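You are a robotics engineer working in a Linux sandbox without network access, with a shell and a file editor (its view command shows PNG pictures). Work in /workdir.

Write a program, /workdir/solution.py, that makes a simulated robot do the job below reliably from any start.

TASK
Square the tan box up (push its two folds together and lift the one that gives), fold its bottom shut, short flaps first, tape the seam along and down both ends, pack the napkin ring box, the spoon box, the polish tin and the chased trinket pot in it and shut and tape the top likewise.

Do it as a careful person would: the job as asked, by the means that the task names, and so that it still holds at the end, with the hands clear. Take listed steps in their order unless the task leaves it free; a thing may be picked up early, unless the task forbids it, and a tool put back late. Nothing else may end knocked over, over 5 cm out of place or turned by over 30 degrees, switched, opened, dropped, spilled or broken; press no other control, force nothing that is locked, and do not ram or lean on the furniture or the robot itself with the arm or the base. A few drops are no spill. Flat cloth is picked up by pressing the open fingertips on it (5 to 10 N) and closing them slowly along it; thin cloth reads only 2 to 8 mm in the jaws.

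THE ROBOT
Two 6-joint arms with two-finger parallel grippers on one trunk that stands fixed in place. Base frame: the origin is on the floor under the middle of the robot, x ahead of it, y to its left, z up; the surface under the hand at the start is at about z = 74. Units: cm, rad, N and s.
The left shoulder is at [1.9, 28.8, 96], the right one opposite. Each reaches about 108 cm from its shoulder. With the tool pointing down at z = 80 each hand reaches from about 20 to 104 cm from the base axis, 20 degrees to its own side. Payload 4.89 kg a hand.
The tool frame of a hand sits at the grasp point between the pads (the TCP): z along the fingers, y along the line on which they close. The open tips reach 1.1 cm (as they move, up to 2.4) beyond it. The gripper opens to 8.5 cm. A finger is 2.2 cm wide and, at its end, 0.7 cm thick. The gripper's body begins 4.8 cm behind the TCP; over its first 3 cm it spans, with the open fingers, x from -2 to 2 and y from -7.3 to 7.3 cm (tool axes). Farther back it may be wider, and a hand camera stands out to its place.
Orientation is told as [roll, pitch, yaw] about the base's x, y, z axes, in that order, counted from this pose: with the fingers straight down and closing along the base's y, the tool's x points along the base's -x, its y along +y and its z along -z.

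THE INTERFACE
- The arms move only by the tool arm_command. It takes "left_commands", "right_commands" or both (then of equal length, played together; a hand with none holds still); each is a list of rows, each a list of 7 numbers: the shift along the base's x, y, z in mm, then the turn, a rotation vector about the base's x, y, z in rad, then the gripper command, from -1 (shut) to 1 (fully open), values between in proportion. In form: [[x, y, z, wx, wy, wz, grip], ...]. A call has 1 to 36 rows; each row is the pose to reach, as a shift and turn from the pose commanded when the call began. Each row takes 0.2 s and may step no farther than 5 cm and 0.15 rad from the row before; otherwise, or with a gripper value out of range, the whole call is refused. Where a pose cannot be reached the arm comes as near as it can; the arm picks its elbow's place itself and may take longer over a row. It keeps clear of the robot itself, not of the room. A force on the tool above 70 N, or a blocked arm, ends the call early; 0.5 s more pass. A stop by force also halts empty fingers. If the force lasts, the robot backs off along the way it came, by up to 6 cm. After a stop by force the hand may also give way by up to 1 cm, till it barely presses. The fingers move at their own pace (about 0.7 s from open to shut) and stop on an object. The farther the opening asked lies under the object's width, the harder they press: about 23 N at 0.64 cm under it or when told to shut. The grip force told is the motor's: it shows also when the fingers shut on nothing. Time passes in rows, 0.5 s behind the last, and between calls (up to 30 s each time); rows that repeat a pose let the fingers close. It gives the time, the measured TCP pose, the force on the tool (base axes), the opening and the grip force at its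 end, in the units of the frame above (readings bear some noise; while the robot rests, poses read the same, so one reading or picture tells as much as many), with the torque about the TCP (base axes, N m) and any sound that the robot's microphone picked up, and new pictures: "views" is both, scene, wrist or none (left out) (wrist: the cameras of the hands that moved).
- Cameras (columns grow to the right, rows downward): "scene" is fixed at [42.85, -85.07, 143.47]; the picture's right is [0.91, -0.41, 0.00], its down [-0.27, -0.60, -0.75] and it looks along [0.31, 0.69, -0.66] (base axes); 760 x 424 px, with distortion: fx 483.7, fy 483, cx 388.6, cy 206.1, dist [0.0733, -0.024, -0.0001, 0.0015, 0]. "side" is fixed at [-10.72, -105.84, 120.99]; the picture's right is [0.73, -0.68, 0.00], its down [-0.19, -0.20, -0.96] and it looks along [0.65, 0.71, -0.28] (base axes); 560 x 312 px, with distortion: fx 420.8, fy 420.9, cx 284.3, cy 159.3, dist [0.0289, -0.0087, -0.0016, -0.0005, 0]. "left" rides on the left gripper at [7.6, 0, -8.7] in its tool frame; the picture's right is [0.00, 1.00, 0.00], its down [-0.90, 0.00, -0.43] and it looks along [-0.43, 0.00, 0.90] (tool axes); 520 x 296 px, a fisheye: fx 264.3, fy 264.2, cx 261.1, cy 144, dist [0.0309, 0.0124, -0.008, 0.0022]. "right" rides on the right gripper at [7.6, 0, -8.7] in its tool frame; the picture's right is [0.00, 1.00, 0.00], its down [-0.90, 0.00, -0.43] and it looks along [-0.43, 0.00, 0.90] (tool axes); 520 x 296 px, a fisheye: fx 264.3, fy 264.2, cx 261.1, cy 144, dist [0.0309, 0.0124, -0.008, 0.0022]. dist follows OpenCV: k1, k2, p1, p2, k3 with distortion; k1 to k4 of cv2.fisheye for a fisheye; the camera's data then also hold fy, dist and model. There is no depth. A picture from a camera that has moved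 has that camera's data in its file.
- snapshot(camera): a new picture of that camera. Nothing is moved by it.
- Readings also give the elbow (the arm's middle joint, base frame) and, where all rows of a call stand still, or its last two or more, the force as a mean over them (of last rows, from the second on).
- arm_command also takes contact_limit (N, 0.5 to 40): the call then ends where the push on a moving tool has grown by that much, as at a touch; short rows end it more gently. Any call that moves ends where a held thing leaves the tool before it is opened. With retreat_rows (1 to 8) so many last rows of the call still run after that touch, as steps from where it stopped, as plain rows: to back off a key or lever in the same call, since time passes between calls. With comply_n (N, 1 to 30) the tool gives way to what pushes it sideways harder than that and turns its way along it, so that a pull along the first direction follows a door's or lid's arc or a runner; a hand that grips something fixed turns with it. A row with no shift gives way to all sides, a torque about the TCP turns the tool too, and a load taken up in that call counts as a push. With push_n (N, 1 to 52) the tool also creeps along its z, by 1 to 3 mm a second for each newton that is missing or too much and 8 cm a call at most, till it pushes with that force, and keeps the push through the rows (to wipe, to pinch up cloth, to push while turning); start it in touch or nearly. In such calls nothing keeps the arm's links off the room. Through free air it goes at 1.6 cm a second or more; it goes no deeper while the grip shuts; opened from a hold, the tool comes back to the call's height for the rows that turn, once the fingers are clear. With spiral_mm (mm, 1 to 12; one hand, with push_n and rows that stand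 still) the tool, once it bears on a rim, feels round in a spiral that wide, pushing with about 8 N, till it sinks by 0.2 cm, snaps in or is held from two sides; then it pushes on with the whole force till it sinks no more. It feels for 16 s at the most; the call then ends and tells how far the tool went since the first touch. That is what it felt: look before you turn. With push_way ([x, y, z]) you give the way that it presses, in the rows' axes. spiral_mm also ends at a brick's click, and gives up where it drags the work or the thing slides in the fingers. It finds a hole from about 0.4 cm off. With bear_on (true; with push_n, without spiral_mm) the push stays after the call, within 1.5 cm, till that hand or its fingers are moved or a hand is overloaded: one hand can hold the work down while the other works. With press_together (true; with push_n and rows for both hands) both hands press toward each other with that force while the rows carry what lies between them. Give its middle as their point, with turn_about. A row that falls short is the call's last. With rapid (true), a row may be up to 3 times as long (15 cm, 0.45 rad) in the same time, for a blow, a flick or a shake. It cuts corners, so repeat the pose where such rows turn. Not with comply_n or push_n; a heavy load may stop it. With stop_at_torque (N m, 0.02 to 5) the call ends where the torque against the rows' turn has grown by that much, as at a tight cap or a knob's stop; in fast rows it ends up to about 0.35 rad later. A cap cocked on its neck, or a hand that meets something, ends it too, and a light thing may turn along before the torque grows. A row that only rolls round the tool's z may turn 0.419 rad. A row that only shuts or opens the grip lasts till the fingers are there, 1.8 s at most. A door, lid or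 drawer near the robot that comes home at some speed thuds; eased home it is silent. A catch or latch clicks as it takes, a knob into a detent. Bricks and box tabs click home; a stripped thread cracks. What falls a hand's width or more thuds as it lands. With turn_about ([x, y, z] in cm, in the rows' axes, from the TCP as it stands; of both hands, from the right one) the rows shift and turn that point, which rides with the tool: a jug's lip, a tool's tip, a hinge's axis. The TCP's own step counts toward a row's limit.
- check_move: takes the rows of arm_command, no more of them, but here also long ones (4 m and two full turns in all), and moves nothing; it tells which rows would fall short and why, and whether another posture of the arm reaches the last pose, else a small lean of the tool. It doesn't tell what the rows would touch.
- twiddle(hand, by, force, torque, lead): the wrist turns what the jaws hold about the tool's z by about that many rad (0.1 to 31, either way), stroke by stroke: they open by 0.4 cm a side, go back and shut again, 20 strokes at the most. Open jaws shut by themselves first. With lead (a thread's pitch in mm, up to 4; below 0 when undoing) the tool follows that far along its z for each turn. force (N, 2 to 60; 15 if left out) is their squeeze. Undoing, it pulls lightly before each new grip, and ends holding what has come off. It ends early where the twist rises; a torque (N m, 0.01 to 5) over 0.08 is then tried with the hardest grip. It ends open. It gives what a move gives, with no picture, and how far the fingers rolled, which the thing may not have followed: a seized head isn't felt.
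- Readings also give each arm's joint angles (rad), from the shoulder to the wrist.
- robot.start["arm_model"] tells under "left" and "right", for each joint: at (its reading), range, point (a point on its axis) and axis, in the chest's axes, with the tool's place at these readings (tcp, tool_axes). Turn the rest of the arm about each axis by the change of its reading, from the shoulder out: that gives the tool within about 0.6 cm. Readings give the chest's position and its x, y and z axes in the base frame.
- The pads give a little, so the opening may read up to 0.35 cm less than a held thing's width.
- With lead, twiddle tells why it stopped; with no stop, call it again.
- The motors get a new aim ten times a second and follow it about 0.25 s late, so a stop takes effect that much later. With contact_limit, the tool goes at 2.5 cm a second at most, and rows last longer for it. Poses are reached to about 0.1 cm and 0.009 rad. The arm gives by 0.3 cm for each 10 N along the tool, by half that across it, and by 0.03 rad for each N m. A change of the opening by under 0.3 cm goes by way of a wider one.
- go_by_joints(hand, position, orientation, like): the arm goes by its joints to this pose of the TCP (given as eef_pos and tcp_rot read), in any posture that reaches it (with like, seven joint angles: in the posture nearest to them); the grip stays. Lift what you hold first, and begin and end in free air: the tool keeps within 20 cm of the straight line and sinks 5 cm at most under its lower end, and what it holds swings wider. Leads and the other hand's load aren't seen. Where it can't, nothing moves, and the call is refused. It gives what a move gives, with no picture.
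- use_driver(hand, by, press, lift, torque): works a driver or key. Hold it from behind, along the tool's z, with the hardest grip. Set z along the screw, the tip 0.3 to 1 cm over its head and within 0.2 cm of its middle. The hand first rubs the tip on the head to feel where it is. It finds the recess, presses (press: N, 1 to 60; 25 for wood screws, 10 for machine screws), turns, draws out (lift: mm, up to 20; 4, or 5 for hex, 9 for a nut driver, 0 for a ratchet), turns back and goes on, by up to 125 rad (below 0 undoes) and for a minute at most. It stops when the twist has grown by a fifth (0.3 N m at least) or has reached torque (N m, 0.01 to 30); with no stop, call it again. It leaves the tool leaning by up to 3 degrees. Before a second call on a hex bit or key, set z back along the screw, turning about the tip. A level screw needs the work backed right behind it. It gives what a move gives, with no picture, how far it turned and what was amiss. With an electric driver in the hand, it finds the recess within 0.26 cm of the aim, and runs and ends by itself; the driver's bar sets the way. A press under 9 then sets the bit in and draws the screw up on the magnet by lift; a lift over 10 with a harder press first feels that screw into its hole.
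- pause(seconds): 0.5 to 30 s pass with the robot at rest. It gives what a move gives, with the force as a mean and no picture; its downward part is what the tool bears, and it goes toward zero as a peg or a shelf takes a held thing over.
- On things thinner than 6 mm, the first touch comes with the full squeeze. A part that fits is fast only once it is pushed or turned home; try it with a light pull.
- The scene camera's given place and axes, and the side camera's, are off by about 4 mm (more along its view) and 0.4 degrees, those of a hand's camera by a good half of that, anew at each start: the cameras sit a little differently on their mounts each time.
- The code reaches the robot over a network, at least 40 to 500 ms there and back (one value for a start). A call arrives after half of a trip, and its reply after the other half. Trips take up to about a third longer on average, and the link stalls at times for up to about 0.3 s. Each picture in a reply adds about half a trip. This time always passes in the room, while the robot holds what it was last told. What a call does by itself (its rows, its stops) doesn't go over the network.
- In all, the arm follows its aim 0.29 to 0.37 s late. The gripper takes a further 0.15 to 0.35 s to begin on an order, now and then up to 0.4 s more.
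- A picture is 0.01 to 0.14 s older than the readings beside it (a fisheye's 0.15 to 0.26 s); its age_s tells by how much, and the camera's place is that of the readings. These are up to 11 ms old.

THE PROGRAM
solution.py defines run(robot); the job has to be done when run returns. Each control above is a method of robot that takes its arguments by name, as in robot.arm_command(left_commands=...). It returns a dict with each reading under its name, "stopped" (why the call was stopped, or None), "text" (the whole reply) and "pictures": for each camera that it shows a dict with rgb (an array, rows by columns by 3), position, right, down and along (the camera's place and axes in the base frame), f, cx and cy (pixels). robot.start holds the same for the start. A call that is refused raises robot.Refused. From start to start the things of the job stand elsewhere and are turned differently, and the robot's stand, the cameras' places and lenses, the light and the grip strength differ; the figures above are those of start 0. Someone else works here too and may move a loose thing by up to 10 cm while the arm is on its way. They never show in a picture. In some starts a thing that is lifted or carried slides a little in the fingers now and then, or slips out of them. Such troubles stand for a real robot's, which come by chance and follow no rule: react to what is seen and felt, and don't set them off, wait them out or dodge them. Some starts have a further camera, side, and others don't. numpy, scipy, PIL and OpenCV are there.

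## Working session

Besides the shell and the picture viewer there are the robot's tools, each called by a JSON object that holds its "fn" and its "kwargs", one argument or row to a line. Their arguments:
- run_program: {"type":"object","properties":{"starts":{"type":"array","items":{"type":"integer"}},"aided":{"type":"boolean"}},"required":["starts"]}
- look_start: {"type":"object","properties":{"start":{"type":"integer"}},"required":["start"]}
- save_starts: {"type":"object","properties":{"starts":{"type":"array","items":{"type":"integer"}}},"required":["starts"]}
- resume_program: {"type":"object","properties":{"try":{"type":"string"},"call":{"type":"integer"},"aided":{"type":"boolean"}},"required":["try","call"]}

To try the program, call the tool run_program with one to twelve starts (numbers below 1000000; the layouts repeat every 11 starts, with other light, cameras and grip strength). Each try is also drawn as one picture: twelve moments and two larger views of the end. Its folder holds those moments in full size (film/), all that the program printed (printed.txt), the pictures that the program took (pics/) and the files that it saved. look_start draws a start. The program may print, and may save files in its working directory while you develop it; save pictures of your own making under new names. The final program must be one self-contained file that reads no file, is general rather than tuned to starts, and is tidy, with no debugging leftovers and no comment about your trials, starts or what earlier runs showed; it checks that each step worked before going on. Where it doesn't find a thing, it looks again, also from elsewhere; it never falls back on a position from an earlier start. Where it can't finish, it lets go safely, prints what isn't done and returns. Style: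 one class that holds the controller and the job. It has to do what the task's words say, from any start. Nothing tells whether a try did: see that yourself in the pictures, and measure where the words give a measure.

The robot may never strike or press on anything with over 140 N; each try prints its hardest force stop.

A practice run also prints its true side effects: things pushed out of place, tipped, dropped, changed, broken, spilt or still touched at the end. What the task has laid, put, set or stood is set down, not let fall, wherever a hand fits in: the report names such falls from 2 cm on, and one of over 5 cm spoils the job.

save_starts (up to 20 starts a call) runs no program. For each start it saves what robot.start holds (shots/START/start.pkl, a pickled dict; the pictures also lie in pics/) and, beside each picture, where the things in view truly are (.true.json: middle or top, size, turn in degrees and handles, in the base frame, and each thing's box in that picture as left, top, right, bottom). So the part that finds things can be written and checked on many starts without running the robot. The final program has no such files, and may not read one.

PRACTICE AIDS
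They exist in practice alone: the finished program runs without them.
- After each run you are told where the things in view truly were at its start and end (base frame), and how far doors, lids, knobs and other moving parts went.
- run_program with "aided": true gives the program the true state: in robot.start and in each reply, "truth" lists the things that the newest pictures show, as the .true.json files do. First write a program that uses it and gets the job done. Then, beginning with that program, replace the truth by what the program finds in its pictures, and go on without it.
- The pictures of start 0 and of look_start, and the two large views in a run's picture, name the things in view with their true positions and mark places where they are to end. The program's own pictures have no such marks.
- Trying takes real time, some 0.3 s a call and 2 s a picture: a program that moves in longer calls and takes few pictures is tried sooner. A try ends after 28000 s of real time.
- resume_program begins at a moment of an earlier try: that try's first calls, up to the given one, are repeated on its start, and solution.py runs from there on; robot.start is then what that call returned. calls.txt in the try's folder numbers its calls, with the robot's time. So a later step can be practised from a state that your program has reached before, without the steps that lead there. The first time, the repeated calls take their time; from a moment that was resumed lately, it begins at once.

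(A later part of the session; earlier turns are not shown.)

```bash
cd /workdir && sed -n 1,420p src/b_job.py
```

```text
class Packer:
    """Drives both arms through the job. A step that goes wrong raises RuntimeError and is tried again."""

    def __init__(self, robot):
        self.robot = robot
        self.reading = robot.start
        self.aim = {hand: self.measured(hand) for hand in SIDE}
        self.held = {}
        self.heard = ""
        self.wood = {}
        self.place = {}
        self.shape = {}
        self.table = np.ones(GRID.shape[:2], np.uint8)
        self.bench = None
        self.rim = None
        self.gun_home = None
        self.grip = GUN_GRIP
        self.item_grip = None
        self.packed = []
        self.lost = set()
        self.troubles = 0

    # Moving

    def measured(self, hand):
        axes = Rotation.from_euler("xyz", self.reading[hand + "_tcp_rot"]).as_matrix() @ DOWN
        return Pose(np.array(self.reading[hand + "_eef_pos"], float), axes, self.reading[hand + "_finger_gap"])

    def force(self, hand):
        return np.array(self.reading.get(hand + "_mean force", self.reading[hand + "_wrist_force"]), float)

    def settle(self, *hands):
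        """Takes the measured poses as the commanded ones."""
        for hand in hands:
            self.aim[hand] = self.measured(hand)._replace(gap=self.aim[hand].gap)

    def rows(self, ways, step, spin):
        """Cuts ways, each a pose for one or both hands, into rows of at most step cm and spin degrees."""
        now = {hand: self.aim[hand] for hand in SIDE if any(hand in way for way in ways)}
        rows = []
        for way in ways:
            goal = {**now, **way}
            sweeps = {hand: sweep(hand, now[hand], goal[hand]) for hand in now}
            count = max(max(np.linalg.norm(goal[hand].at - now[hand].at) / step, sweeps[hand][1] / spin) for hand in now)
            for part in np.linspace(0, 1, int(count) + 2)[1:]:
                rows.append({hand: sweeps[hand][0](part) for hand in now})
            now = goal
        return rows

    def command(self, hand, pose):
        aim = self.aim[hand]
        rotation = Rotation.from_matrix(pose.axes @ aim.axes.T).as_rotvec()
        return [float(value) for value in (*(pose.at - aim.at) * 10, *rotation, min(2 * pose.gap / OPEN - 1, 1))]

    def move(self, *ways, step=4.5, spin=8.0, hold=0, touch=None):
        """Takes the hands through the ways. With touch (N) it ends at a contact, and then returns True."""
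        rows = self.rows(ways, step, spin)
        rows += rows[-1:] * hold
        while rows:
            batch = rows[:36]
            call = {hand + "_commands": [self.command(hand, row[hand]) for row in batch] for hand in batch[0]}
            self.reading = self.robot.arm_command(**call, **({"contact_limit": touch} if touch else {}))
            self.aim.update(batch[-1])
            text, stopped = self.reading["text"], self.reading["stopped"]
            self.heard += " ".join(re.findall(r"heard:.*", text))
            if not stopped and "short by" not in text:
                rows = rows[len(batch):]
                continue
            self.settle(*SIDE)
            if not stopped:
                raise RuntimeError("a pose is out of reach")
            if "as much as was asked" in stopped:
                return True
            if "held thing left" not in stopped:
                raise RuntimeError("a hand ran into something")
            self.check_hold()
            rows = self.rows(rows[int(re.search(r"row (\d+)", stopped).group(1)) - 1:], step, spin)
        return False

    def check_hold(self):
        for hand, name in list(self.held.items()):
            if self.measured(hand).gap < 1.5:
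                self.lost.add(self.held.pop(hand))
                raise RuntimeError(f"the {name} slipped out of the fingers")

    def ceiling(self):
        """A height of the TCP at which the hands pass over everything that they work on."""
        return max(part[:, 2].max() for part in self.shape.get(BOX, [Z[None] * TABLE])) + 9

    def lifted(self, way):
        """The way, taken up to the ceiling."""
        return {hand: within_reach(hand, shifted(pose, Z * max(self.ceiling() - pose.at[2], 0))) for hand, pose in way.items()}

    def travel(self, way, **options):
        """Takes the hands up, across and down to a way."""
        self.move(self.lifted({hand: self.aim[hand] for hand in way}), self.lifted(way), way, **options)

    def press(self, way, force):
        """Lets the fingertips bear down with about that force from poses in which they just touch."""
        self.move(raised(way, -force * GIVE * 0.8), step=0.5, hold=3)
        self.bear(way, force)

    def bear(self, hands, force):
        for _ in range(5):
            missing = {hand: force - self.force(hand)[2] for hand in hands}
            if max(map(abs, missing.values())) < force / 4:
                return
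            self.move({hand: shifted(self.aim[hand], -Z * np.clip(missing[hand] * GIVE, -0.5, 0.6)) for hand in hands},
                      step=0.5, hold=3)
        if min(self.force(hand)[2] for hand in hands) < force / 3:
            raise RuntimeError("the fingers do not bear on the card")

    # Seeing

    def look(self, *hands):
        self.settle(*hands)
        return [self.view(hand) for hand in hands]

    def view(self, hand):
        picture = self.robot.snapshot(camera=hand)["pictures"][hand]
        rgb, valid = straightened(picture)
        log = np.log(rgb + 3)
        tint = np.dstack([log[..., 0] - log[..., 1], log[..., 2] - log[..., 1], log.mean(axis=2)])
        axes = np.column_stack([picture[key] for key in ("right", "down", "along")])
        view = View(np.array(picture["position"], float), axes, None, tint[..., 2], valid)
        if hand not in self.wood:
            spots = grid_at(0)[40:100:2, 70:250:2]
            seen = sample(view, tint, spots)[sample(view, valid, spots) > 0.99]
            self.wood[hand] = np.median(seen, axis=0)
            for _ in range(4):
                distance = np.linalg.norm((seen - self.wood[hand])[:, :2], axis=1)
                self.wood[hand] = np.median(seen[distance <= np.median(distance)], axis=0)
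        pose = self.measured(hand)
        own = outline(view, carried(hand_parts(pose.gap)[:7], pose), 5)
        return view._replace(colours=colour_classes(tint - self.wood[hand]), free=np.uint8(valid > own))

    def others(self, *names):
        return [part for name, parts in self.shape.items() if name not in {*names, *self.lost} for part in parts]

    def proofs(self, views, colour, *names):
        """The evidence for a colour, blanked where known things other than the named ones are."""
        return [(view, evidence(view, colour, self.others(*names))) for view in views]

    def note(self, name, place):
        place = self.place[name] = np.array(place, float)
        if name == BOX:
            self.shape[name] = box_shape(place, self.rim) if self.rim else tube_shape(place)
        elif name == GUN:
            self.shape[name] = lying_gun(gun_parts(), place)
        else:
            self.shape[name] = self.standing(leaflet_parts() if name == LEAFLET else item_parts(name), place)

    def inside(self, place):
        """Whether a place is in the box as it stands top up."""
        if self.rim != LOW_RIM:
            return False
        across, along, _ = (point(place) - point(self.place[BOX])) @ turn(Z, self.place[BOX][2])
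        return abs(across) < HALF_WIDE and abs(along) < HALF_LONG

    def standing(self, parts, place):
        return [part + Z * FLOOR * self.inside(place) for part in placed(parts, place)]

    def match(self, name, proofs, shape, guesses, steps, least=0.55):
        """Fits a thing to the evidence and notes its place if it stands out there."""
        place = fit(proofs, shape, guesses, steps)
        found = contrast(proofs, shape(place)) > least
        if found:
            self.note(name, place)
            self.lost.discard(name)
        return found

    def see_gun(self, views):
        """Finds the gun; after a fall it may rest on its roll."""
        hub = blob(self.proofs(views, "orange", GUN), 5, 6, 9)
        fallen = GUN in self.lost or (GUN in self.place and self.place[GUN][3])
        guesses = [[*(hub - lying_gun([GUN_ROLL], [0, 0, yaw, roll])[0][:2]), yaw, roll]
                   for yaw in range(-180, 180, 20) for roll in ((0, ON_ROLL) if fallen else (0,))]
        return self.match(GUN, self.proofs(views, "blue", GUN), partial(self.gun_face, views[0]), guesses, [1, 1, 5, 0])

    def gun_face(self, view, place):
        """The blue parts of the gun that face a camera."""
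        handle, hub, plate = lying_gun(gun_blue() + [GUN_ROLL], place)
        return [handle, hub] if (view.eye - hub[0]) @ (hub.mean(axis=0) - plate) > 0 else [handle]

    def see_leaflet(self, views):
        proofs = self.proofs(views, "paper", LEAFLET)
        places = [[x, y, 0] for x in range(100, 126, 4) for y in range(-50, 21, 10)]
        best = max(places, key=lambda place: contrast(proofs, placed(leaflet_foot(), place)))
        return self.match(LEAFLET, proofs, lambda place: placed(leaflet_foot(), place), [best], [1.5, 3, 4], 0.4)

    def see_flat_carton(self, views):
        """Finds the flat carton; the slots between its flaps lie nearer to the fold that stays down."""
        proofs = self.proofs(views, "card", BOX)
        middle = blob(proofs, 1, 13, 24)
        guesses = [[*(middle + (turn(Z, yaw) @ Y)[:2] * HALF_WIDE), yaw, FLAT] for yaw in range(-75, 90, 30)]
        if not self.match(BOX, proofs, tube_shape, guesses, [2, 2, 8, 0], 0.8):
            return False

        def slot_depth(place):
            spots = placed([block(np.r_[-12:-6:0.5, 6.5:12.5:0.5], np.arange(-5.5, -2.4, 0.1), (1.1,))], place)[0]
            profiles = [sample(view, view.light, spots.reshape(24, -1, 3)).mean(axis=0) for view in views]
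            return sum(np.median(profile) - profile.min() for profile in profiles)

        x, y, yaw, _ = self.place[BOX]
        turned = [x + 2 * HALF_WIDE * sin(yaw), y - 2 * HALF_WIDE * cos(yaw), yaw % 360 - 180, FLAT]
        self.note(BOX, max([x, y, (yaw + 180) % 360 - 180, FLAT], turned, key=slot_depth))
        return True

    def see_box(self, views):
        """Finds the opened carton again, lying or standing, within a hand's width of where it was."""
        proofs = self.proofs(views, "card", BOX, LEAFLET, *self.packed)
        proofs = [(view, proof * (outline(view, [part for name in self.packed for part in self.shape[name]], 3) == 0))
                  for view, proof in proofs]
        shape = (lambda place: box_shape(place, self.rim)) if self.rim else tube_shape
        known = self.place[BOX]
        rough = fit(proofs, shape, [known], [3, 3, 6] + [0] * (len(known) - 3))
        folds = [5 if fold < LEVEL else 0 for fold in known[4:]]
        skew = 8 if not self.rim else 3 if self.rim > LOW_RIM and known[6] < LEVEL else 0
        return self.match(BOX, proofs, shape, [rough], [0.6, 0.6, 2, skew] + folds, 0.75)

    def see_item(self, name, views, in_box=False):
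        """Finds an item on the table or in the box."""
        colour = "gleam" if name == POT and in_box else COLOUR[name]
        proofs = self.proofs(views, colour, name, *([] if colour == "metal" else [BOX]))
        if in_box:
            room = placed([block((-7.3, 7.3), (-10.9, 10.9), (FLOOR, 6 if name == POT else 9))], self.place[BOX])
            proofs = [(view, np.where(outline(view, room), proof, np.float32(-1))) for view, proof in proofs]
        length, _, height = SIZE[name]
        spot = blob(proofs, 0.75 * height, length / 2 - 0.4, length / 2 + 1.5, self.table)
        guesses = [[*spot, yaw] for yaw in ([0] if name in ROUND else [0, 45, 90, 135])]
        return self.match(name, proofs, partial(self.standing, item_face(name)), guesses,
                          [1, 1, 0 if name in ROUND else 12], 0.33 if in_box else 0.55)

    def see_among_others(self, name, views, in_box=False):
        """Finds an item, and its neighbours anew. The pot comes last, as what gleams beside the others."""
        items = [item for item in SIZE if item == name or (item in self.packed) == in_box]
        return {item: self.see_item(item, views, in_box) for item in items}[name]

    def search(self, name, see, ways):
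        """Looks from each of the ways in turn until see finds the thing."""
        for way in ways:
            self.travel(way, hold=2)
            if see(self.look(*way)):
                return
        raise RuntimeError(f"the {name} is not to be seen")

    def overviews(self, *hands):
        """Ways from which the hands see their halves of the table."""
        eyes = {LEFT: [(42, 16, 125), (50, 34, 120), (36, -2, 128)], RIGHT: [(42, -42, 125), (50, -58, 120), (36, -46, 128)]}
        return [{hand: lookout(eyes[hand][index], 0, 18) for hand in hands} for index in range(3)]

    def box_views(self):
        """Ways from which both hands see the box obliquely."""
        middle = point(self.place[BOX], 48)
        return [{hand: lookout(middle - turn(Z, -side * yaw) @ X * distance, -side * yaw, pitch)
                 for hand, side in SIDE.items()} for yaw, distance, pitch in ((55, 33, 26), (40, 38, 29), (70, 30, 22))]

    def find_box(self):
        self.search(BOX, self.see_box, self.box_views())

    def find_gun(self):
        self.search(GUN, self.see_gun, self.overviews(RIGHT))

    def look_into_box(self, name):
        """Whether the left hand sees an item in the box from above."""
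        self.travel({LEFT: lookout(point(self.in_box(0, 7), 38), self.place[BOX][2] - 90, -7)}, hold=2)
        return self.see_among_others(name, self.look(LEFT), True)

    def find_item(self, name):
        if self.rim != LOW_RIM or not self.look_into_box(name):
            ways = self.overviews(LEFT) + [{LEFT: lookout((86, 28, 112), -90, 0)}] + self.overviews(RIGHT)
            self.search(name, partial(self.see_among_others, name), ways)

    def survey(self):
        """Finds the things and the bare table, and picks the place to work at."""
        for way in self.overviews(LEFT, RIGHT):
            self.travel(way, hold=2)
            views = self.look(LEFT, RIGHT)
            if GUN not in self.place:
                self.see_gun(views[1:])
            if BOX not in self.place:
                self.see_flat_carton(views)
            if LEAFLET not in self.place:
                self.see_leaflet(views)
            for name in SIZE:
                if name not in self.place:
                    self.see_item(name, views[:1])
            missing = [name for name in (GUN, BOX, *SIZE) if name not in self.place]
            if not missing:
                break
        else:
            raise RuntimeError(f"the {missing[0]} is not to be seen")
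        wood = [np.maximum(view.colours["wood"], outline(view, self.others(BOX), 3)) * view.free for view in views]
        bare = np.max([sample(view, np.maximum(seen, view.colours["card"] * view.free), grid_at(0))
                       for view, seen in zip(views, wood)], axis=0)
        self.table = np.uint8(cv2.medianBlur(np.uint8(bare * 255), 9) > 127)
        edge = np.median(GRID[self.table[:, 70:250].argmax(axis=0), 0, 0])
        self.gun_home = self.place[GUN]
        beside_gun = max(part[:, 1].max() for part in self.shape[GUN]) + 31
        self.bench = np.array([max(73.0, edge + 13), max(-7.0, beside_gun), 0.0])

    # Handling the items

    def grip_pose(self, name, place, yaw, pitch, roll, shift=0.0):
        """The pose for taking an item, shifted along it, with the fingers a little apart from it."""
        _, width, height = SIZE[name]
        axes = facing(place[2] + yaw, pitch, roll)
        base = self.standing([X * shift], place)[0]
        foot = max(height - 2.3, 0.7) if name != POT else 0.8
        pose = touching(axes, width, base + Z * foot)
        contact = base + Z * (foot + min(height, 3.2 if name == POT else height)) / 2
        pad = pose.at + axes[:, 2] * (contact - pose.at)[2] / axes[2, 2]
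        return shifted(pose, contact - pad, width + (1.3 if self.inside(place) else 2))

    def approach(self, place, pose):
        """The poses that lead to one at an item's place: along the fingers, or upright down the middle of the box."""
        if not self.inside(place):
            return [shifted(pose, -pose.axes[:, 2] * APPROACH * part) for part in (1, 0.6, 0.3, 0)]
        across, along, _ = turn(Z, self.place[BOX][2]).T
        upright = turn(along, np.degrees(np.arctan2(pose.axes[:, 2] @ across, -pose.axes[2, 2]))) @ pose.axes
        middle = Pose(pose.at - across * ((pose.at - point(self.place[BOX])) @ across), upright, pose.gap)
        return [shifted(middle, Z * PLUNGE), shifted(middle, Z * 5.5), shifted(pose, Z * 3.5), pose]

    def obstacles(self, name, place):
        """The solids around an item at a place; in the box, its walls and open flaps are taken as thick."""
        if not self.inside(place):
            return faces(self.others(name))
        walls = [block((HALF_WIDE, 30), (-30, 30), (0, LOW_RIM + FLAP)), block((-30, 30), (HALF_LONG, 30), (0, LOW_RIM + FLAP))]
        return faces(self.others(name, BOX) + placed(walls + [wall * (-1, -1, 1) for wall in walls], self.place[BOX]))

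    def follow(self, poses, shut=False, **options):
        """Takes the left hand through some poses."""
        return self.move(*({LEFT: pose._replace(gap=0) if shut else pose} for pose in poses), **options)

    def choose_grip(self, name, place, solids, packing):
        """The best (yaw, pitch, roll, shift) for an item, or None. To go into the box the hand needs a certain pitch."""
        yaws = range(0, 360, 15) if name in ROUND else (0, 180)
        if packing:
            grips, rooms = product(yaws, [PACKING_PITCH[name]], [0], [0]), [1.0]
        elif self.inside(place):
            lengthwise = [yaw for yaw in yaws if abs(sin(place[2] + yaw - self.place[BOX][2])) > 0.8]
            shifts = [0] if name in ROUND else (0, -2, 2, -3.5, 3.5)
            grips, rooms = product(lengthwise, range(-24, 33, 8), range(-24, 25, 4), shifts), [0.4, 0.0, -0.3]
        else:
            pitches = range(-45, 46, 15) if name in ROUND else range(-50, 41, 5)
            grips, rooms = product(yaws, pitches, (0, -8, 8, -15, 15), [0]), [1.0, 0.2]

        def cost(grip):
            joints = arm_joints(LEFT, paths[grip][-1])
            return np.inf if joints is None else np.abs([*grip[1:], joints[5]]) @ (1, 4, 5, 4)

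        paths = {grip: self.approach(place, self.grip_pose(name, place, *grip)) for grip in grips}
        return next((grip for least, grip in product(rooms, sorted(paths, key=cost))
                     if has_room(LEFT, paths[grip], solids, least)), None)

    def choose_slide(self, name):
        """A pose of the shut fingertips on top of an item, and a shift that takes it toward free room."""
        place = self.place[name]
        solids = self.obstacles(name, place)
        length, width, height = SIZE[name]
        if self.inside(place):
            goal, steps, rooms = self.place[BOX][:2], (2, 3.5, 5), (0.1, -0.4)
            leans = product(self.place[BOX][2] + np.array([-90, 90]), (0, -15, 15, 30), range(-24, 25, 4))
        else:
            goal, steps, rooms = np.array([78, 26]), (4, 8), (0.1,)
            leans = product(range(-180, 180, 30), (0, -10, 10, -25, 25, -50, 50), [0])
        rim = skin(item_parts(name), 2.0)
        shifts = [turn(Z, yaw) @ X * step for yaw in range(0, 360, 15) for step in steps]
        shifts = [shift for shift in shifts if clearance(self.standing([rim], place + shift)[0], solids) > 0.1]
        shifts.sort(key=lambda shift: np.linalg.norm((place + shift)[:2] - goal))
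        spine = self.standing([block(np.array([0, -0.45, 0.45]) * (length - width), [0], [height])], place)[0]
        leans = sorted(leans, key=lambda lean: np.hypot(*lean[1:]))
        for least, shift, lead, spot, lean in product(rooms, shifts[:12:2], (-0.15, 0.1, 0.3),
                                                      spine[:1 if name in ROUND else 3], leans):
            start = touching(facing(*lean), 0, spot + unit(shift) * lead * width)
            if has_room(LEFT, self.approach(place, shifted(start, shift)) + self.approach(place, start), solids, least):
                return start, shift
        raise RuntimeError(f"there is no way to take the {name}")

    def slide(self, name):
        """Slides an item that cannot be gripped, under the shut fingertips."""
        place = self.place[name]
        self.lost.add(name)
        start, shift = self.choose_slide(name)
        entry, *path = self.approach(place, start)
        self.travel({LEFT: entry}, hold=1)
        self.follow([*path[:-1], shifted(start, Z), shifted(start, -Z * 0.8)], step=0.4, spin=3, touch=4)
        if self.aim[LEFT].at[2] < start.at[2] + 6:
            self.bear([LEFT], 6)
            self.follow([shifted(self.aim[LEFT], shift)], step=0.4, touch=15)
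            self.note(name, place + shift)
        self.withdraw(place)
        self.find_item(name)

    def withdraw(self, place):
        """Takes the left hand away from an item's place."""
        self.follow(self.approach(place, shifted(self.aim[LEFT], Z * 0.4))[::-1], step=1, spin=5)

    def pick(self, name, packing):
        """Takes an item with the left hand, after a last look from close by. False if it lies badly for packing."""
        seen_afar = None
        for _ in range(7):
            place = self.place[name]
            grip = self.choose_grip(name, place, self.obstacles(name, place), packing)
            if packing and (grip is None or self.inside(place)):
                return False
            if grip is None:
                self.slide(name)
                continue
            path = self.approach(place, self.grip_pose(name, place, *grip))
            self.travel({LEFT: path[0]}, hold=2)
            if not self.see_item(name, self.look(LEFT), self.inside(place)) and place is not seen_afar:
                self.find_item(name)
                seen_afar = self.place[name]
                continue
            self.place[name][2] = place[2] + (self.place[name][2] - place[2] + 90) % 180 - 90
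            pose = self.grip_pose(name, self.place[name], *grip)
            if np.linalg.norm(pose.at - path[-1].at) > 1.8 or abs(self.place[name][2] - place[2]) > 10:
```

```bash
cd /workdir && sed -n 420,800p src/b_job.py
```

```text
            if np.linalg.norm(pose.at - path[-1].at) > 1.8 or abs(self.place[name][2] - place[2]) > 10:
                continue
            if not self.inside(place):
                path = self.approach(place, pose)
                self.follow(path[1:2])
            if self.follow(path[1:], step=0.5, spin=3, touch=6):
                self.follow([shifted(self.aim[LEFT], Z * 0.3)])
            pose = self.aim[LEFT]
            if pose.at[2] < path[-1].at[2] + (4 if self.inside(place) else 1):
                self.follow([pose._replace(gap=0)], hold=2)
                if 2 < self.measured(LEFT).gap < SIZE[name][1] + 0.6:
                    self.held[LEFT], self.item_grip = name, grip
                    self.follow(path[2::-1] if self.inside(place) else [shifted(pose, Z * 2)], shut=True, step=1, spin=5)
                    return True
                self.follow([pose], hold=1)
            self.withdraw(place)
        raise RuntimeError(f"the fingers miss the {name}")

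    def set_down(self, pose):
        """Lowers the item in the left hand until it stands, about at a pose, and lets go of it."""
        self.check_hold()
        self.move({LEFT: shifted(pose, -Z * 1.0, 0)}, step=0.25, touch=3)
        del self.held[LEFT]
        self.move({LEFT: self.aim[LEFT]._replace(gap=self.measured(LEFT).gap + 1.0)}, hold=2)

    def drag_path(self):
        """Places of the flat carton on its way to the bench, turning when that keeps it clearest."""
        start = self.place[BOX]
        ends = [place[:2] - (turn(Z, place[2]) @ Y)[:2] * HALF_WIDE for place in (start, self.bench)]

        def path(lag):
            places = []
            for part in np.linspace(0, 1, 13):
                yaw = start[2] * (1 - part ** lag)
                middle = ends[0] + (ends[1] - ends[0]) * part
                places.append([*(middle + (turn(Z, yaw) @ Y)[:2] * HALF_WIDE), yaw, FLAT])
            return places

        solids = faces(self.others(BOX, *SIZE))
        rim = skin([block((-HALF_TUBE, HALF_TUBE), (-26, 11), (0.2, 0.8))], 1.5)
        return max(map(path, (1, 2, 4, 0.6)),
                   key=lambda places: min(2, clearance(np.vstack([placed([rim], p)[0] for p in places[1:]]), solids)))

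    def work_zone(self):
        """The solids that the items have to keep out of, and those that will be in the way of packing."""
        zone = placed([block((-15, 15), (-30, 18), (0, 5))], self.bench)
        if not self.rim:
            zone += [np.vstack(tube_shape(place)) for place in self.drag_path()]
        return faces(zone), faces(placed([block((-9, 9), (-12.5, 12.5), (0, LOW_RIM + FLAP))], self.bench))

    def lies_well(self, name, place, zone, box):
        """Whether an item at a place is out of the way and can be taken from there into the box."""
        points = placed([skin(item_parts(name), 2.0)], place)[0]
        return (clearance(points * (1, 1, 0) + Z * (TABLE + 0.5), zone) > 1.5
                and self.choose_grip(name, place, box + faces(self.others(name, BOX)), True) is not None)

    def parking_places(self, name, zone, box):
        """Free places for an item, the best first."""
        free = self.table.copy()
        for part in self.others(name):
            cv2.fillConvexPoly(free, cv2.convexHull(np.int32((part[:, 1::-1] - GRID[0, 0, ::-1]) / CELL)), 0)
        room = cv2.distanceTransform(free, cv2.DIST_L2, 5) * CELL
        length, width, _ = SIZE[name]
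        now = self.place[name]
        choices = []
        for x, y, yaw in product(range(62, 94, 2), range(12, 48, 2), [0] if name in ROUND else range(-90, 91, 30)):
            place = np.array([x, y, now[2] + yaw])
            spine = placed([np.outer(np.linspace(-0.5, 0.5, 5), X * (length - width))], place)[0]
            around = room[tuple(np.int32((spine[:, :2] - GRID[0, 0]) / CELL).T)].min() - width / 2
            if around > 2:
                choices.append((np.hypot(*(place - now)[:2]) + abs(yaw) / 15 - 8 * min(around, 4.5), tuple(place)))
        return (np.array(place) for _, place in sorted(choices)
                if self.lies_well(name, np.array(place), zone, box)
                and self.lies_well(name, place + np.array([0.8, -0.8, 0]), zone, box))

    def put_aside(self):
        """Sets the item in the left hand down where it is out of the way and within easy reach."""
        name = self.held[LEFT]
        solids = faces(self.others(name))
        places = (place for place in self.parking_places(name, *self.work_zone())
                  if has_room(LEFT, self.approach(place, self.grip_pose(name, place, *self.item_grip)), solids, 0.8))
        place = next(places, self.place[name])
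        pose = self.grip_pose(name, place, *self.item_grip)
        self.travel({LEFT: shifted(pose, Z * 3, 0)}, step=2.5, hold=1)
        self.set_down(pose)
        self.note(name, place)
        self.withdraw(place)

    def park(self, name):
        self.pick(name, False)
        self.put_aside()

    def clear_bench(self):
        """Parks the items that lie in the carton's way, the leftmost first."""
        zone, box = self.work_zone()
        for _ in range(2 * len(SIZE)):
            astray = [name for name in SIZE if not self.lies_well(name, self.place[name], zone, box)]
            if not astray:
                return
            self.park(max(astray, key=lambda name: self.place[name][1]))
        raise RuntimeError("there is no room for the items")

    # Squaring the carton up

    def find_flat_carton(self):
        self.search(BOX, self.see_flat_carton, self.overviews(LEFT, RIGHT))

    def draw_carton_in(self):
        """Slides the flat carton to the bench under two fingertips, its folds to the left and right."""
        for _ in range(5):
            self.find_flat_carton()
            off = self.place[BOX][:3] - self.bench
            if np.hypot(*off[:2]) < 1.5 and abs(off[2]) < 4:
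                return
            self.clear_bench()
            places = [place for place in self.drag_path() if abs(place[2] - off[2]) < 75]
            ways = [{} for _ in places]
            for hand, side in SIDE.items():
                spot = turn(Z, np.clip(off[2], -35, 35) - off[2]) @ Y * side * 10.5 - Y * HALF_WIDE + Z * 1.1
                for pitch in range(20, 61, 5):
                    axes = facing(-side * 45, pitch) @ turn(Z, -side * 90)
                    poses = [touching(axes, 0, placed([spot], place)[0]) for place in places]
                    if reaches(hand, shifted(poses[0], Z * 8), *poses):
                        break
                for way, pose in zip(ways, poses):
                    way[hand] = pose
            self.travel(raised(ways[0], 1.5))
            self.press(ways[0], 10)
            sunk = {hand: self.aim[hand].at - ways[0][hand].at for hand in SIDE}
            self.move(*({hand: shifted(way[hand], sunk[hand]) for hand in SIDE} for way in ways), step=1.2)
            self.move(raised(self.aim, 3), step=1)
        raise RuntimeError("the carton does not slide into place")

    def wall_pusher(self, angle, squeeze=0.0):
        """The right hand's pose against the rising end wall when that stands at an angle."""
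        if angle <= 90:
            tip = Y * (-10.9 - 15 * cos(angle)) + Z * (0.1 + 15 * sin(angle) - min(1.5, angle / 11.5))
        else:
            tip = Y * (-11.3 - 13.4 * cos(angle)) + Z * (0.3 + 13.4 * sin(angle))
        place = self.place[BOX]
        return Pose(placed([tip + Y * (squeeze - 1.1) + Z * tip_reach(6)], place)[0], facing(place[2] + 90), 6)

    def fold_stop(self, lean):
        """The left hand's pose against the fold that stays on the table."""
        place = self.place[BOX]
        axes = facing(place[2] - 90, lean)
        corner = placed([Y * 11.05 + Z * (0.1 + 2.2 * sin(lean))], place)[0]
        return Pose(corner - axes @ (-1.1, 0, tip_reach(6)), axes, 6)

    def lift_fold(self, force):
        """Pushes the folds together with a force and lifts the right one, or lays it back if the carton stays flat."""
        def way(angle):
            return {LEFT: self.fold_stop(np.clip((angle - 40) / 2, 0, 22)),
                    RIGHT: self.wall_pusher(angle, squeeze * min(1, 5.5 / angle))}

        squeeze = 2.6
        self.move({RIGHT: self.wall_pusher(4, squeeze)}, step=0.15, hold=3)
        squeeze += np.clip((force + self.force(RIGHT)[1]) / FOLD_STIFFNESS, 0, 2.4)
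        self.move(way(5), step=0.15, hold=3)
        self.move(*map(way, (6, 7, 9, 12, 15, 20, 30, 38)), step=0.6)
        if self.force(RIGHT)[1] < -25:
            self.move(*({RIGHT: self.wall_pusher(angle)} for angle in (20, 10, 2)), step=0.6)
        else:
            self.move(*map(way, (50, 60, 70, 83)), step=0.6)
            self.move(*({RIGHT: self.wall_pusher(angle)} for angle in (70, 55, 40, 25)), step=1.2)

    def open_carton(self):
        """Pushes the two folds together and lifts the one that gives."""
        for force in (48, 55, 60):
            wide = {LEFT: shifted(self.fold_stop(0), Y * 1.3), RIGHT: self.wall_pusher(0, -1.3)}
            self.travel(raised(wide, 2.5), hold=1)
            self.settle(*SIDE)
            if self.move(wide, step=0.4, touch=8) and max(self.aim[hand].at[2] - wide[hand].at[2] for hand in SIDE) > 0.4:
                self.draw_carton_in()
                continue
            self.move({LEFT: self.fold_stop(0), RIGHT: self.wall_pusher(0)}, step=0.4)
            self.lift_fold(force)
            self.move({hand: shifted(self.aim[hand], Y * side + Z * 3) for hand, side in SIDE.items()})
            self.note(BOX, [*self.place[BOX][:3], 40])
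            self.find_box()
            if self.place[BOX][3] > 25:
                return
            self.draw_carton_in()
        raise RuntimeError("the carton stays flat")

    def square_carton(self):
        """Pins the carton by a flap and bends it past square, so that it springs back to square."""
        for _ in range(3):
            place = self.place[BOX]
            pin = touching(facing(place[2], 42), 0, placed([X * (1.8 - HALF_TUBE) - Y * 2 + Z * CARD], place)[0])
            outside = shifted(pin, Z * 2 - X * 4)
            first = max(place[3] - 15, 10)
            self.travel({LEFT: outside, RIGHT: self.wall_pusher(first, -1)})
            self.move({LEFT: shifted(pin, Z * 1.0)}, step=1.5)
            self.press({LEFT: pin}, 25)
            self.move(*({RIGHT: self.wall_pusher(angle)} for angle in np.linspace(first, 138, 20)), step=0.8, hold=25)
            self.move(*({RIGHT: self.wall_pusher(angle)} for angle in np.linspace(130, 65, 12)), step=1.5)
            self.move({LEFT: shifted(pin, Z * 1.5)}, {LEFT: outside}, step=1.2)
            self.note(BOX, [*place[:3], 85])
            self.find_box()
            if self.place[BOX][3] > 78:
                return
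        raise RuntimeError("the carton does not stay square")

    # Turning the box

    def clamp(self, middle, yaw, pitches, half):
        """The way in which the open fingertips of both hands bear on the box's end walls."""
        way = {}
        for (hand, side), pitch in zip(SIDE.items(), pitches):
            axes = turn(Z, yaw) @ turn(Y, -pitch) @ facing(-90 * side, 30)
            way[hand] = Pose(middle + turn(Z, yaw) @ Y * side * half - axes @ (-1.1, 0, tip_reach(6)), axes, 6)
        return way

    def carry_box(self, stations):
        """Clamps the box at the first of some (middle, yaw, pitches), carries it through them and lets go."""
        middle, yaw, pitches = stations[0]
        self.travel(self.clamp(middle + Z * 7, yaw, pitches, 18))
        self.move(self.clamp(middle, yaw, pitches, 13), step=1.8)
        half = 11.0
        for _ in range(4):
            self.move(self.clamp(middle, yaw, pitches, half), step=0.4, hold=3)
            squeeze = (self.force(LEFT) - self.force(RIGHT)) @ turn(Z, yaw) @ Y / 2
            if 7 < squeeze < 15:
                break
            half += (squeeze - 10.5) * GIVE
        else:
            self.move(self.clamp(middle, yaw, pitches, 14), step=1)
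            raise RuntimeError("the hands do not get hold of the box")
        self.move(*(self.clamp(*station, half) for station in stations[1:-1]), step=1.5, spin=5)
        self.move(self.clamp(*stations[-1], half), step=0.4, hold=1)
        middle, yaw, pitches = stations[-1]
        self.move(self.clamp(middle, yaw, pitches, 12.5), step=0.5)
        self.move(self.clamp(middle + Z * 5, yaw, np.clip(pitches, 0, 40), 17), step=2)

    def tip_box(self, before, after):
        """Turns the box a quarter away from the robot. Before and after give its height below its middle."""
        place = self.place[BOX]
        start, end = point(place, before), point(self.bench, after)
        if not self.rim:
            start -= turn(Z, place[2]) @ Y * HALF_WIDE * cos(place[3])
        stations = [(start, place[2], (58, 58)), (start + Z * 1.5, place[2], (58, 58))]
        for angle in range(0, 91, 10):
            height = 1.5 + before * cos(angle) + after * sin(angle)
            stations.append((point(self.bench, height), 0, (58 - angle, 58 - angle)))
        self.carry_box(stations + [(end, 0, (-32, -32))])

    def stand_bottom_up(self):
        self.tip_box(HALF_WIDE + CARD / 2, HALF_TUBE)
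        self.rim = HIGH_RIM
        self.note(BOX, [*self.bench, 0, 0, 0, 0, 0])
        self.find_box()

    def lay_on_side(self):
        self.set_box(0)
        self.tip_box(HALF_TUBE, HALF_WIDE + CARD / 2)
        self.rim = None
        self.note(BOX, [*self.bench, 90])

    def stand_top_up(self):
        self.tip_box(HALF_WIDE + CARD / 2, LOW_RIM / 2)
        self.rim = LOW_RIM
        self.note(BOX, [*self.bench, 0, 0, 0, 0, 0])
        self.find_box()

    def set_box(self, offset):
        """Sets the standing box down at an offset (x, y, yaw) from the bench, unless it stands there."""
        for _ in range(3):
            place, height = self.place[BOX], max(self.rim - WALL / 2, 7.5)
            off = place[:3] - self.bench - offset
            if np.hypot(*off[:2]) < 3 and abs(off[2]) < 6:
                return
            places = np.linspace(place[:3], self.bench + offset, 7)
            self.carry_box([(point(each, height + lift), each[2], (0, 30))
                            for each, lift in [(places[0], 0), *product(places, [0.8]), (places[-1], 0)]])
            self.note(BOX, [*places[-1], *place[3:]])
            self.find_box()
        raise RuntimeError("the box does not stand where it should")

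    # Folding

    def flap_pusher(self, axes, out, hinge, fold, radius):
        """The pose with shut fingertips on the outside of a flap that is folded in by an angle."""
        normal = out * cos(fold) + Z * sin(fold)
        return touching(axes, 0, hinge + radius * (Z * cos(fold) - out * sin(fold)) + 0.2 * normal, normal)

    def fold_flaps(self, out, offset, height, lean, last, in_turn=False):
        """Folds two facing flaps in and lets the creases set; out points to the left hand's flap. False if they jam."""
        middle = point(self.place[BOX], height)

        def way(hands, fold, radius=None):
            radius = radius or np.interp(fold, [0, 90, 135], [5.3, 5.0, 4.5])
            pitch = np.interp(fold, [100, 170], [lean, 0])
            return {hand: self.flap_pusher(facing(-90 * side, pitch), out * side, middle + out * side * offset, fold, radius)
                    for hand, side in SIDE.items() if hand in hands}

        for hands in ([RIGHT], [LEFT]) if in_turn else [SIDE]:
            self.travel(way(hands, -25, 11))
            self.move(way(hands, -35, 6.5), step=1.5)
            if self.move(*(way(hands, fold) for fold in range(-20, 61, 10)), step=0.5, touch=16):
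                self.move(way(hands, -10), way(hands, -10, 11), step=1.8)
                return False
            self.move(*(way(hands, fold) for fold in range(64, 89, 6)), step=0.7)
        self.move(*(way(SIDE, fold) for fold in np.linspace(88, last, 8)), step=0.7, hold=35)
        felt = min(np.linalg.norm(self.force(hand)) for hand in SIDE)
        self.move(*(way(SIDE, fold) for fold in np.linspace(last, 30, 8)), way(SIDE, 20, 11), step=1.8)
        if felt < 1.5:
            raise RuntimeError("a flap was missed")
        return True

    def fold_short_flaps(self):
        """Bends the short flaps far in, so that they spring back to about level."""
        place = self.place[BOX]
        last = 153 if self.packed else 161
        if not self.fold_flaps(turn(Z, place[2]) @ Y, HALF_LONG, self.rim - 0.45, 20, last):
            raise RuntimeError("the short flaps jam")
        self.note(BOX, [*place[:4], LEVEL, LEVEL, *place[6:]])
        self.find_box()

    def pin_short_flaps(self):
        """Holds both short flaps level under the left hand's open fingers."""
        pin = {LEFT: touching(facing(self.place[BOX][2] - 180), OPEN, point(self.in_box(4.7, 0), self.rim - 0.8))}
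        self.travel(raised(pin, 3))
        self.move(pin, step=0.6)

    def fold_long_flaps(self):
        """Creases the long flaps; they spring back half way and are held down again for the tape.

        They jam on a short flap that stands too high. Only the packed box is heavy enough to fold them in turn.
        """
        def fold(in_turn):
            return self.fold_flaps(turn(Z, self.place[BOX][2]) @ X, HALF_WIDE, self.rim - 0.05, 30, 92, in_turn)

        self.set_box(TAPING_PLACE)
        if not fold(False):
            self.find_box()
            if self.packed:
                self.pin_short_flaps()
            else:
                self.fold_short_flaps()
            if not fold(bool(self.packed)):
                raise RuntimeError("the long flaps jam on the short ones")
        self.note(BOX, [*self.place[BOX][:6], 53, 53])
        self.find_box()
        if min(self.place[BOX][6:]) < 35:
            raise RuntimeError("a long flap still stands up")

    # Taping

    def gun_pose(self, origin, axes):
        """The right hand's pose that puts the gun at an origin with some axes."""
        return Pose(origin + axes @ (self.grip[0], *GUN_GRIP[1:3]), axes @ facing(180, -self.grip[3]), 0)

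    def upright_gun(self, roller, lean=0.0):
        """The pose with the gun's roller at a point and its handle above it, leaning along the seam."""
        along = turn(Z, self.place[BOX][2]) @ Y
        ahead, up = -Z * cos(lean) - along * sin(lean), Z * sin(lean) - along * cos(lean)
        axes = np.column_stack([ahead, up, np.cross(ahead, up)])
        return self.gun_pose(roller - axes @ GUN_ROLLER, axes)

    def gun_above(self, pose, height):
        """The pose, raised or lowered so that the gun is at a height over the table."""
        return shifted(pose, Z * (TABLE + height - np.vstack(held_gun(gun_parts(), pose, self.grip))[:, 2].min()))

    def see_grip(self, steps):
        """Measures where and at what pitch the right hand holds the gun; False if it has slid far."""
        shape = partial(held_gun, gun_blue(), self.measured(RIGHT))
        proofs = [(view, evidence(view, "blue")) for view in self.look(RIGHT)]
        grip = fit(proofs, shape, [self.grip - (slid, 0, 0, 0) for slid in (0, 3, 6)], steps)
        if contrast(proofs, shape(grip)) < 0.6:
            return False
        self.grip = grip
        return np.all(abs(grip - GUN_GRIP) < (2, 1, 1, 20))

    def handle_pose(self):
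        """The pose for taking the gun by its handle; None if it does not lie well for that."""
        place, solids = self.place[GUN], faces(self.others(GUN))
        if place[3] or cos(place[2]) < 0.5:
            return None
        spot = lying_gun([GUN_GRIP[:3]], place)[0]
        poses = (Pose(spot, facing(place[2] + 180 + skew, -GUN_GRIP[3]), 4.5) for skew in GUN_SKEWS)
```

```bash
cd /workdir && sed -n 800,1114p src/b_job.py
```

```text
        poses = (Pose(spot, facing(place[2] + 180 + skew, -GUN_GRIP[3]), 4.5) for skew in GUN_SKEWS)
        return next((pose for pose in poses if has_room(RIGHT, [pose, shifted(pose, Z * 10)], solids, 0.5)), None)

    def righting_path(self):
        """The right hand's poses in which it takes the gun from above, to free room, round and toward lying flat."""
        def frame(hub, yaw, roll):
            spot, middle = lying_gun([hold, GUN_ROLL], [0, 0, yaw, roll])
            return spot + point(hub) - point(middle), turn(Z, yaw) @ gun_rest(roll)[0]

        place, free = self.place[GUN], self.bench + (2, -42, 0)
        hold, gap, gripped = (GUN_ROLL_GRIP, OPEN, 3) if place[3] else (GUN_GRIP[:3], 5.5, 1)
        solids = faces(self.others(GUN) + self.shape[GUN][gripped:])
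        first = frame(lying_gun([GUN_ROLL], place)[0], *place[2:])
        for pitch, side, last in product(sorted(range(-50, 51, 10), key=abs), (180, 0), (10, -10, 30, -30)):
            frames = [first, *(frame(free, yaw, place[3]) for yaw in np.linspace(place[2], last, 16)),
                      frame(free, last, 0.58 * place[3])]
            path = [Pose(spot, axes @ first[1].T @ facing(place[2] + side, pitch), gap) for spot, axes in frames]
            if has_room(RIGHT, [path[0], shifted(path[0], Z * 10)], solids, 0) and reaches(RIGHT, *path):
                return path
        raise RuntimeError("there is no way to take the tape gun")

    def right_gun(self, path):
        """Takes a fallen gun along a righting path, and lets it settle flat."""
        self.lost.add(GUN)
        try:
            self.move(*({RIGHT: shifted(pose, Z * 3.5, 0)} for pose in path), step=2)
            self.move({RIGHT: path[-1]._replace(gap=0)}, step=0.4, touch=8)
        finally:
            self.let_go_of_gun(-self.aim[RIGHT].axes[:, 2])
        self.find_gun()

    def let_go_of_gun(self, away):
        self.move({RIGHT: self.aim[RIGHT]._replace(gap=min(self.measured(RIGHT).gap + 3, OPEN))}, hold=2)
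        self.move({RIGHT: within_reach(RIGHT, shifted(self.aim[RIGHT], away * 10))}, step=2.5, hold=2)

    def take_gun(self):
        """Takes the gun by its handle, after a last look from close by. One that lies badly is righted first."""
        def plan():
            pose = self.handle_pose()
            return [pose] if pose else self.righting_path()

        for _ in range(6):
            planned = plan()[0]
            self.travel({RIGHT: shifted(planned, Z * 10, max(planned.gap, 7))}, hold=2)
            if not self.see_gun(self.look(RIGHT)):
                self.find_gun()
                continue
            pose, *onward = plan()
            if np.linalg.norm(pose.at - planned.at) > 2 or sweep(RIGHT, planned, pose)[1] > 20:
                continue
            self.move({RIGHT: shifted(pose, Z * 4.5)})
            if self.move({RIGHT: pose}, step=0.5, touch=6):
                continue
            self.move({RIGHT: pose._replace(gap=0)}, hold=3)
            self.grip, gap = GUN_GRIP, self.measured(RIGHT).gap
            if onward and gap > 1.7:
                self.right_gun([pose, *onward])
            elif 1.7 < gap < 2.8 and self.see_grip([0.3, 0.2, 0.3, 0]):
                self.held[RIGHT] = GUN
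                return
            else:
                self.move({RIGHT: pose}, hold=1)
        raise RuntimeError("the fingers miss the tape gun")

    def carry_gun(self, goal):
        """Takes the gun to a pose, close above the table, and turns it over well clear of the box."""
        now = self.aim[RIGHT]
        aside = self.upright_gun(point(self.bench - Y * 38))
        ways = [{RIGHT: self.gun_above(now, 5)}]
        for start, end in ((now, aside), (aside, goal)):
            between, angle = sweep(RIGHT, start, end)
            count = int(max(angle / 7.5, np.linalg.norm((end.at - start.at)[:2]) / 3)) + 2
            ways += [{RIGHT: self.gun_above(between(part), 5)} for part in np.linspace(0, 1, count)[1:]]
        self.move(*ways, step=3.5, hold=2)
        self.check_hold()

    def put_gun_back(self):
        if self.aim[RIGHT].at[2] > TABLE + 18:
            height = np.vstack(self.shape[BOX])[:, 2].max() - TABLE + 4
            past = self.upright_gun(point(self.in_box(0, -HALF_LONG - 6)))
            self.move(*({RIGHT: self.gun_above(pose, height)} for pose in (self.aim[RIGHT], past)), step=3.5)
        poses = [self.gun_pose(point(self.gun_home, GUN_HEIGHT), turn(Z, self.gun_home[2] + skew)) for skew in GUN_SKEWS]
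        pose = next((pose for pose in poses if reaches(RIGHT, pose)), poses[0])
        self.carry_gun(pose)
        self.move({RIGHT: shifted(pose, Z * 1.5)}, step=2)
        self.move({RIGHT: pose}, step=0.4, touch=8)
        del self.held[RIGHT]
        self.note(GUN, self.gun_home)
        self.let_go_of_gun(Z)

    def return_gun(self):
        """Lays the gun back where it was found, and anew if it has slid in the fingers on the way."""
        for _ in range(3):
            if RIGHT not in self.held:
                self.take_gun()
            self.put_gun_back()
            if not self.see_gun(self.look(RIGHT)):
                self.find_gun()
            off = self.place[GUN] - self.gun_home
            if np.hypot(*off[:2]) < 2.5 and cos(off[2]) > cos(15):
                return
        raise RuntimeError("the tape gun is not back in its place")

    def lay_tape(self):
        """Runs the gun up one end, along the seam and down the other, while the left hand holds the flaps shut."""
        place = self.place[BOX]
        top, along = point(place, self.rim + 0.05), turn(Z, place[2]) @ Y
        near, far = top - along * HALF_LONG, top + along * HALF_LONG
        start, end = near - Z * TAPE_TAIL, far - Z * TAPE_TAIL
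        offset = np.zeros(3)

        def roller(spot, slope, lean, force):
            """The way that presses the roller on a spot; the slope is -90 on the first end, 0 on top, then 90."""
            normal, lever = Z * cos(slope) + along * sin(slope), spot - self.upright_gun(spot, lean).at
            give = GIVE * normal + GUN_TWIST * np.cross(np.cross(lever, normal), lever)
            return {RIGHT: self.upright_gun(spot + offset + normal * ROLLER_RADIUS - force * give, lean)}

        def roll(*stations):
            """Rolls through (spot, slope, lean) stations, and corrects the offset by the force that is felt."""
            for spot, slope, lean in stations:
                normal, force = Z * cos(slope) + along * sin(slope), {0: 8.5, 90: 6}.get(abs(slope), 5)
                for _ in range(6):
                    self.move(roller(spot, slope, lean, force), step=0.6, hold=2)
                    self.check_hold()
                    felt = np.linalg.norm(self.force(RIGHT) - weight)
                    if felt > 2:
                        break
                    offset[:] -= normal * 0.25
                if not 2 < felt < 24:
                    raise RuntimeError("the roller does not run on the box")
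                error = (self.aim[RIGHT].at - roller(spot, slope, lean, felt)[RIGHT].at) @ normal
                offset[:] += normal * np.clip(0.7 * error, 0 if slope % 90 else -0.3, 0.4)

        straddle = touching(facing(place[2] - 90, 45), 6.5, top + along * 7)
        self.travel({LEFT: shifted(straddle, Z * 7)})
        self.move({LEFT: straddle}, step=0.8)
        self.press({LEFT: straddle}, 25)
        self.take_gun()
        self.bear([LEFT], 25)
        self.carry_gun(self.upright_gun(start - along * 4))
        self.move({RIGHT: self.upright_gun(start - along * 2)}, step=2, hold=3)
        weight = self.force(RIGHT)
        if not self.see_grip([0.4, 0.2, 0, 3]) or weight[2] > -2:
            raise RuntimeError("the tape gun has slid in the fingers")
        roll(*((near - Z * down, -90, 0) for down in (TAPE_TAIL, TAPE_TAIL, 3, 0.6)))
        roll(*((near + along * run, slope, 0) for run, slope in ((0.15, -65), (0.35, -40), (0.65, -20), (1.2, 0))))
        roll((top - along * 8.5, 0, 3), (top - along * 6, 0, 8), (top - along * 3, 0, 15))
        beside = touching(facing(place[2] - 156, 50), 0, top + turn(Z, place[2]) @ X * 5.8)
        self.move({LEFT: shifted(straddle, Z * 0.2, OPEN)}, {LEFT: shifted(straddle, Z * 5, OPEN)}, step=1)
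        self.move({LEFT: shifted(beside, Z * 5 + along * 3)}, {LEFT: shifted(beside, Z)})
        self.press({LEFT: beside}, 25)
        roll(*((top + along * run, 0, 15 + (run + 3) * 3.2) for run in (-3, 0, 3.5, 7, 10.3)))
        self.move(*(roller(far + (along * 0.5 - Z * 0.3) * sin(slope), slope, 60 + slope / 18, force)
                    for slope, force in ((20, 4), (40, 2), (60, 1), (80, 1))),
                  roller(far + along * 0.4 - Z * 1.2, 90, 65, 1), step=0.4)
        roll(*((far - Z * down, 90, 65) for down in (1.7, 3.3, TAPE_TAIL)))
        self.heard = ""
        for lean in (55, 46, 40, 36, 32, 28):
            if "snap" not in self.heard:
                roll((end, 90, lean))
        self.note(BOX, [*place[:3], 0, 90, 90, 90, 90])
        self.move({RIGHT: shifted(self.aim[RIGHT], along * 2.5)}, {RIGHT: self.upright_gun(far + along * 2.5 + Z * 3, 10)},
                  step=1.5)
        self.move({LEFT: shifted(beside, Z * 3)}, step=1)

    def check_tape(self):
        """Looks at the seam and at both ends of the box."""
        place = self.place[BOX]
        way = {LEFT: lookout(point(self.in_box(0, 30), 42), place[2] - 90, 16),
               RIGHT: lookout(point(self.in_box(-19, -27), 42), place[2] + 55, 18)}
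        self.travel(way, hold=2)
        views = self.look(*way)
        tails = [block([0], [side * (HALF_LONG + CARD / 2)], self.rim - np.arange(0.5, 4, 0.5)) for side in (1, -1)]
        seam = block([0], np.arange(-10, 11), [self.rim + CARD / 2])
        seen = [[sample(view, view.colours["orange"], line) for line in placed([seam, tail], place)]
                for view, tail in zip(views, tails)]
        if np.maximum(seen[0][0], seen[1][0]).mean() < 0.85 or min(tail.mean() for _, tail in seen) < 0.6:
            raise RuntimeError("the tape does not cover the seam and both ends")

    def tape(self):
        self.set_box(TAPING_PLACE)
        self.lay_tape()
        self.attempt(self.return_gun)
        self.find_box()
        self.check_tape()

    # Packing

    def in_box(self, across, along, yaw=0.0):
        """The place at an offset from the middle of the box."""
        place = self.place[BOX]
        return np.array([*placed([X * across + Y * along], place)[0][:2], place[2] + yaw])

    def berth(self, name):
        """An item's place in the box, moved along if another lies in its way, and the hand's poses that lead there.

        The hand is nearly as wide as the box, so it leans to set an item down beside a wall.
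        """
        across, own, yaw = BERTH[name]
        rim, solids = skin(item_parts(name), 2.0), self.obstacles(name, self.place[BOX])
        lean = turn(turn(Z, self.place[BOX][2]) @ Y, -15 if across > 0 else 21)
        choices = []
        for along in own + np.array([0, 0.7, -0.7, 1.4, -1.4, 2.1, -2.1, 3, -3]):
            place = self.in_box(across, along, yaw)
            upright = self.grip_pose(name, place, 0, PACKING_PITCH[name], 0)
            edge = point(self.in_box(across - np.sign(across) * SIZE[name][1] / 2, along), FLOOR)
            choices.append((place, self.approach(place, Pose(edge + lean @ (upright.at - edge), lean @ upright.axes, 0))))
        return next(((place, path) for place, path in choices if clearance(self.standing([rim], place)[0], solids) > -0.2
                     and has_room(LEFT, path, solids, -0.2)), choices[0])

    def pack(self, name):
        """Carries an item in over the box's end and sets it down. One that fell in is taken out and packed anew."""
        for _ in range(3):
            if self.pick(name, True):
                break
            self.park(name)
        else:
            raise RuntimeError(f"there is no room to take the {name}")
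        place, (entry, *path, pose) = self.berth(name)
        gate = shifted(entry, point(self.in_box(0, HALF_LONG + 9)) - point(entry.at))
        self.move(self.lifted({LEFT: self.aim[LEFT]}), {LEFT: gate}, {LEFT: entry}, step=3.5, hold=1)
        self.check_hold()
        self.settle(LEFT)
        if self.follow(path, step=0.5, spin=3, touch=10) and self.aim[LEFT].at[2] > pose.at[2] + 4.5:
            raise RuntimeError(f"the {name} does not go into the box")
        self.set_down(pose)
        self.note(name, place)
        self.withdraw(place)
        self.find_item(name)
        if not self.inside(self.place[name]):
            raise RuntimeError(f"the {name} is not in the box")
        self.packed.append(name)
        self.find_box()

    # The job

    def steps(self):
        closing = [("fold the short flaps of the {}", self.fold_short_flaps),
                   ("fold the long flaps of the {}", self.fold_long_flaps),
                   ("tape the {}", self.tape)]
        return [("find the things", self.survey),
                ("make room", self.clear_bench),
                ("draw the carton in", self.draw_carton_in),
                ("open the carton", self.open_carton),
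                ("square the carton up", self.square_carton),
                ("stand it bottom up", self.stand_bottom_up),
                *((text.format("bottom"), step) for text, step in closing),
                ("lay the box on its side", self.lay_on_side),
                ("stand it top up", self.stand_top_up),
                *((f"pack the {name}", partial(self.pack, name)) for name in BERTH),
                *((text.format("top"), step) for text, step in closing)]

    def back_off(self):
        """Takes the hands off the work, puts down what they hold and takes them up and out of the way."""
        self.settle(*SIDE)
        self.check_hold()
        if RIGHT in self.held:
            self.put_gun_back()
        for hand in SIDE:
            pose = self.aim[hand]
            if pose.at[2] < self.ceiling():
                away = Z if self.inside(pose.at) else -pose.axes[:, 2]
                self.move({hand: within_reach(hand, shifted(pose, away * 4))}, step=1)
        if LEFT in self.held:
            self.put_aside()
        self.travel(self.overviews(LEFT, RIGHT)[0], step=2.5)

    def take_stock(self):
        """Finds the box again, and whatever has slipped out of the fingers."""
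        if self.bench is None:
            return
        if self.rim or self.place[BOX][3] > FLAT:
            self.find_box()
        for name in sorted(self.lost):
            if name == GUN:
                self.find_gun()
            else:
                self.find_item(name)

    def attempt(self, step):
        for tries in range(5):
            try:
                if tries:
                    self.back_off()
                    self.take_stock()
                return step()
            except (RuntimeError, self.robot.Refused) as trouble:
                self.troubles += 1
                if tries == 4 or self.troubles > 12:
                    raise
                print(f"Trying again, because {trouble}.")

    def give_up(self):
        """Lets go safely, as far as the arms can."""
        for _ in range(3):
            try:
                return self.back_off()
            except (RuntimeError, self.robot.Refused) as trouble:
                print(f"While letting go: {trouble}.")

    def run(self):
        steps = self.steps()
        while steps:
            try:
                self.attempt(steps[0][1])
            except (RuntimeError, self.robot.Refused) as trouble:
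                self.give_up()
                print(f"Stopped, because {trouble}. Not done: {', '.join(text for text, _ in steps)}.")
                return
            steps.pop(0)
        print("The box is packed, and taped at the bottom and the top.")


def run(robot):
    Packer(robot).run()
```

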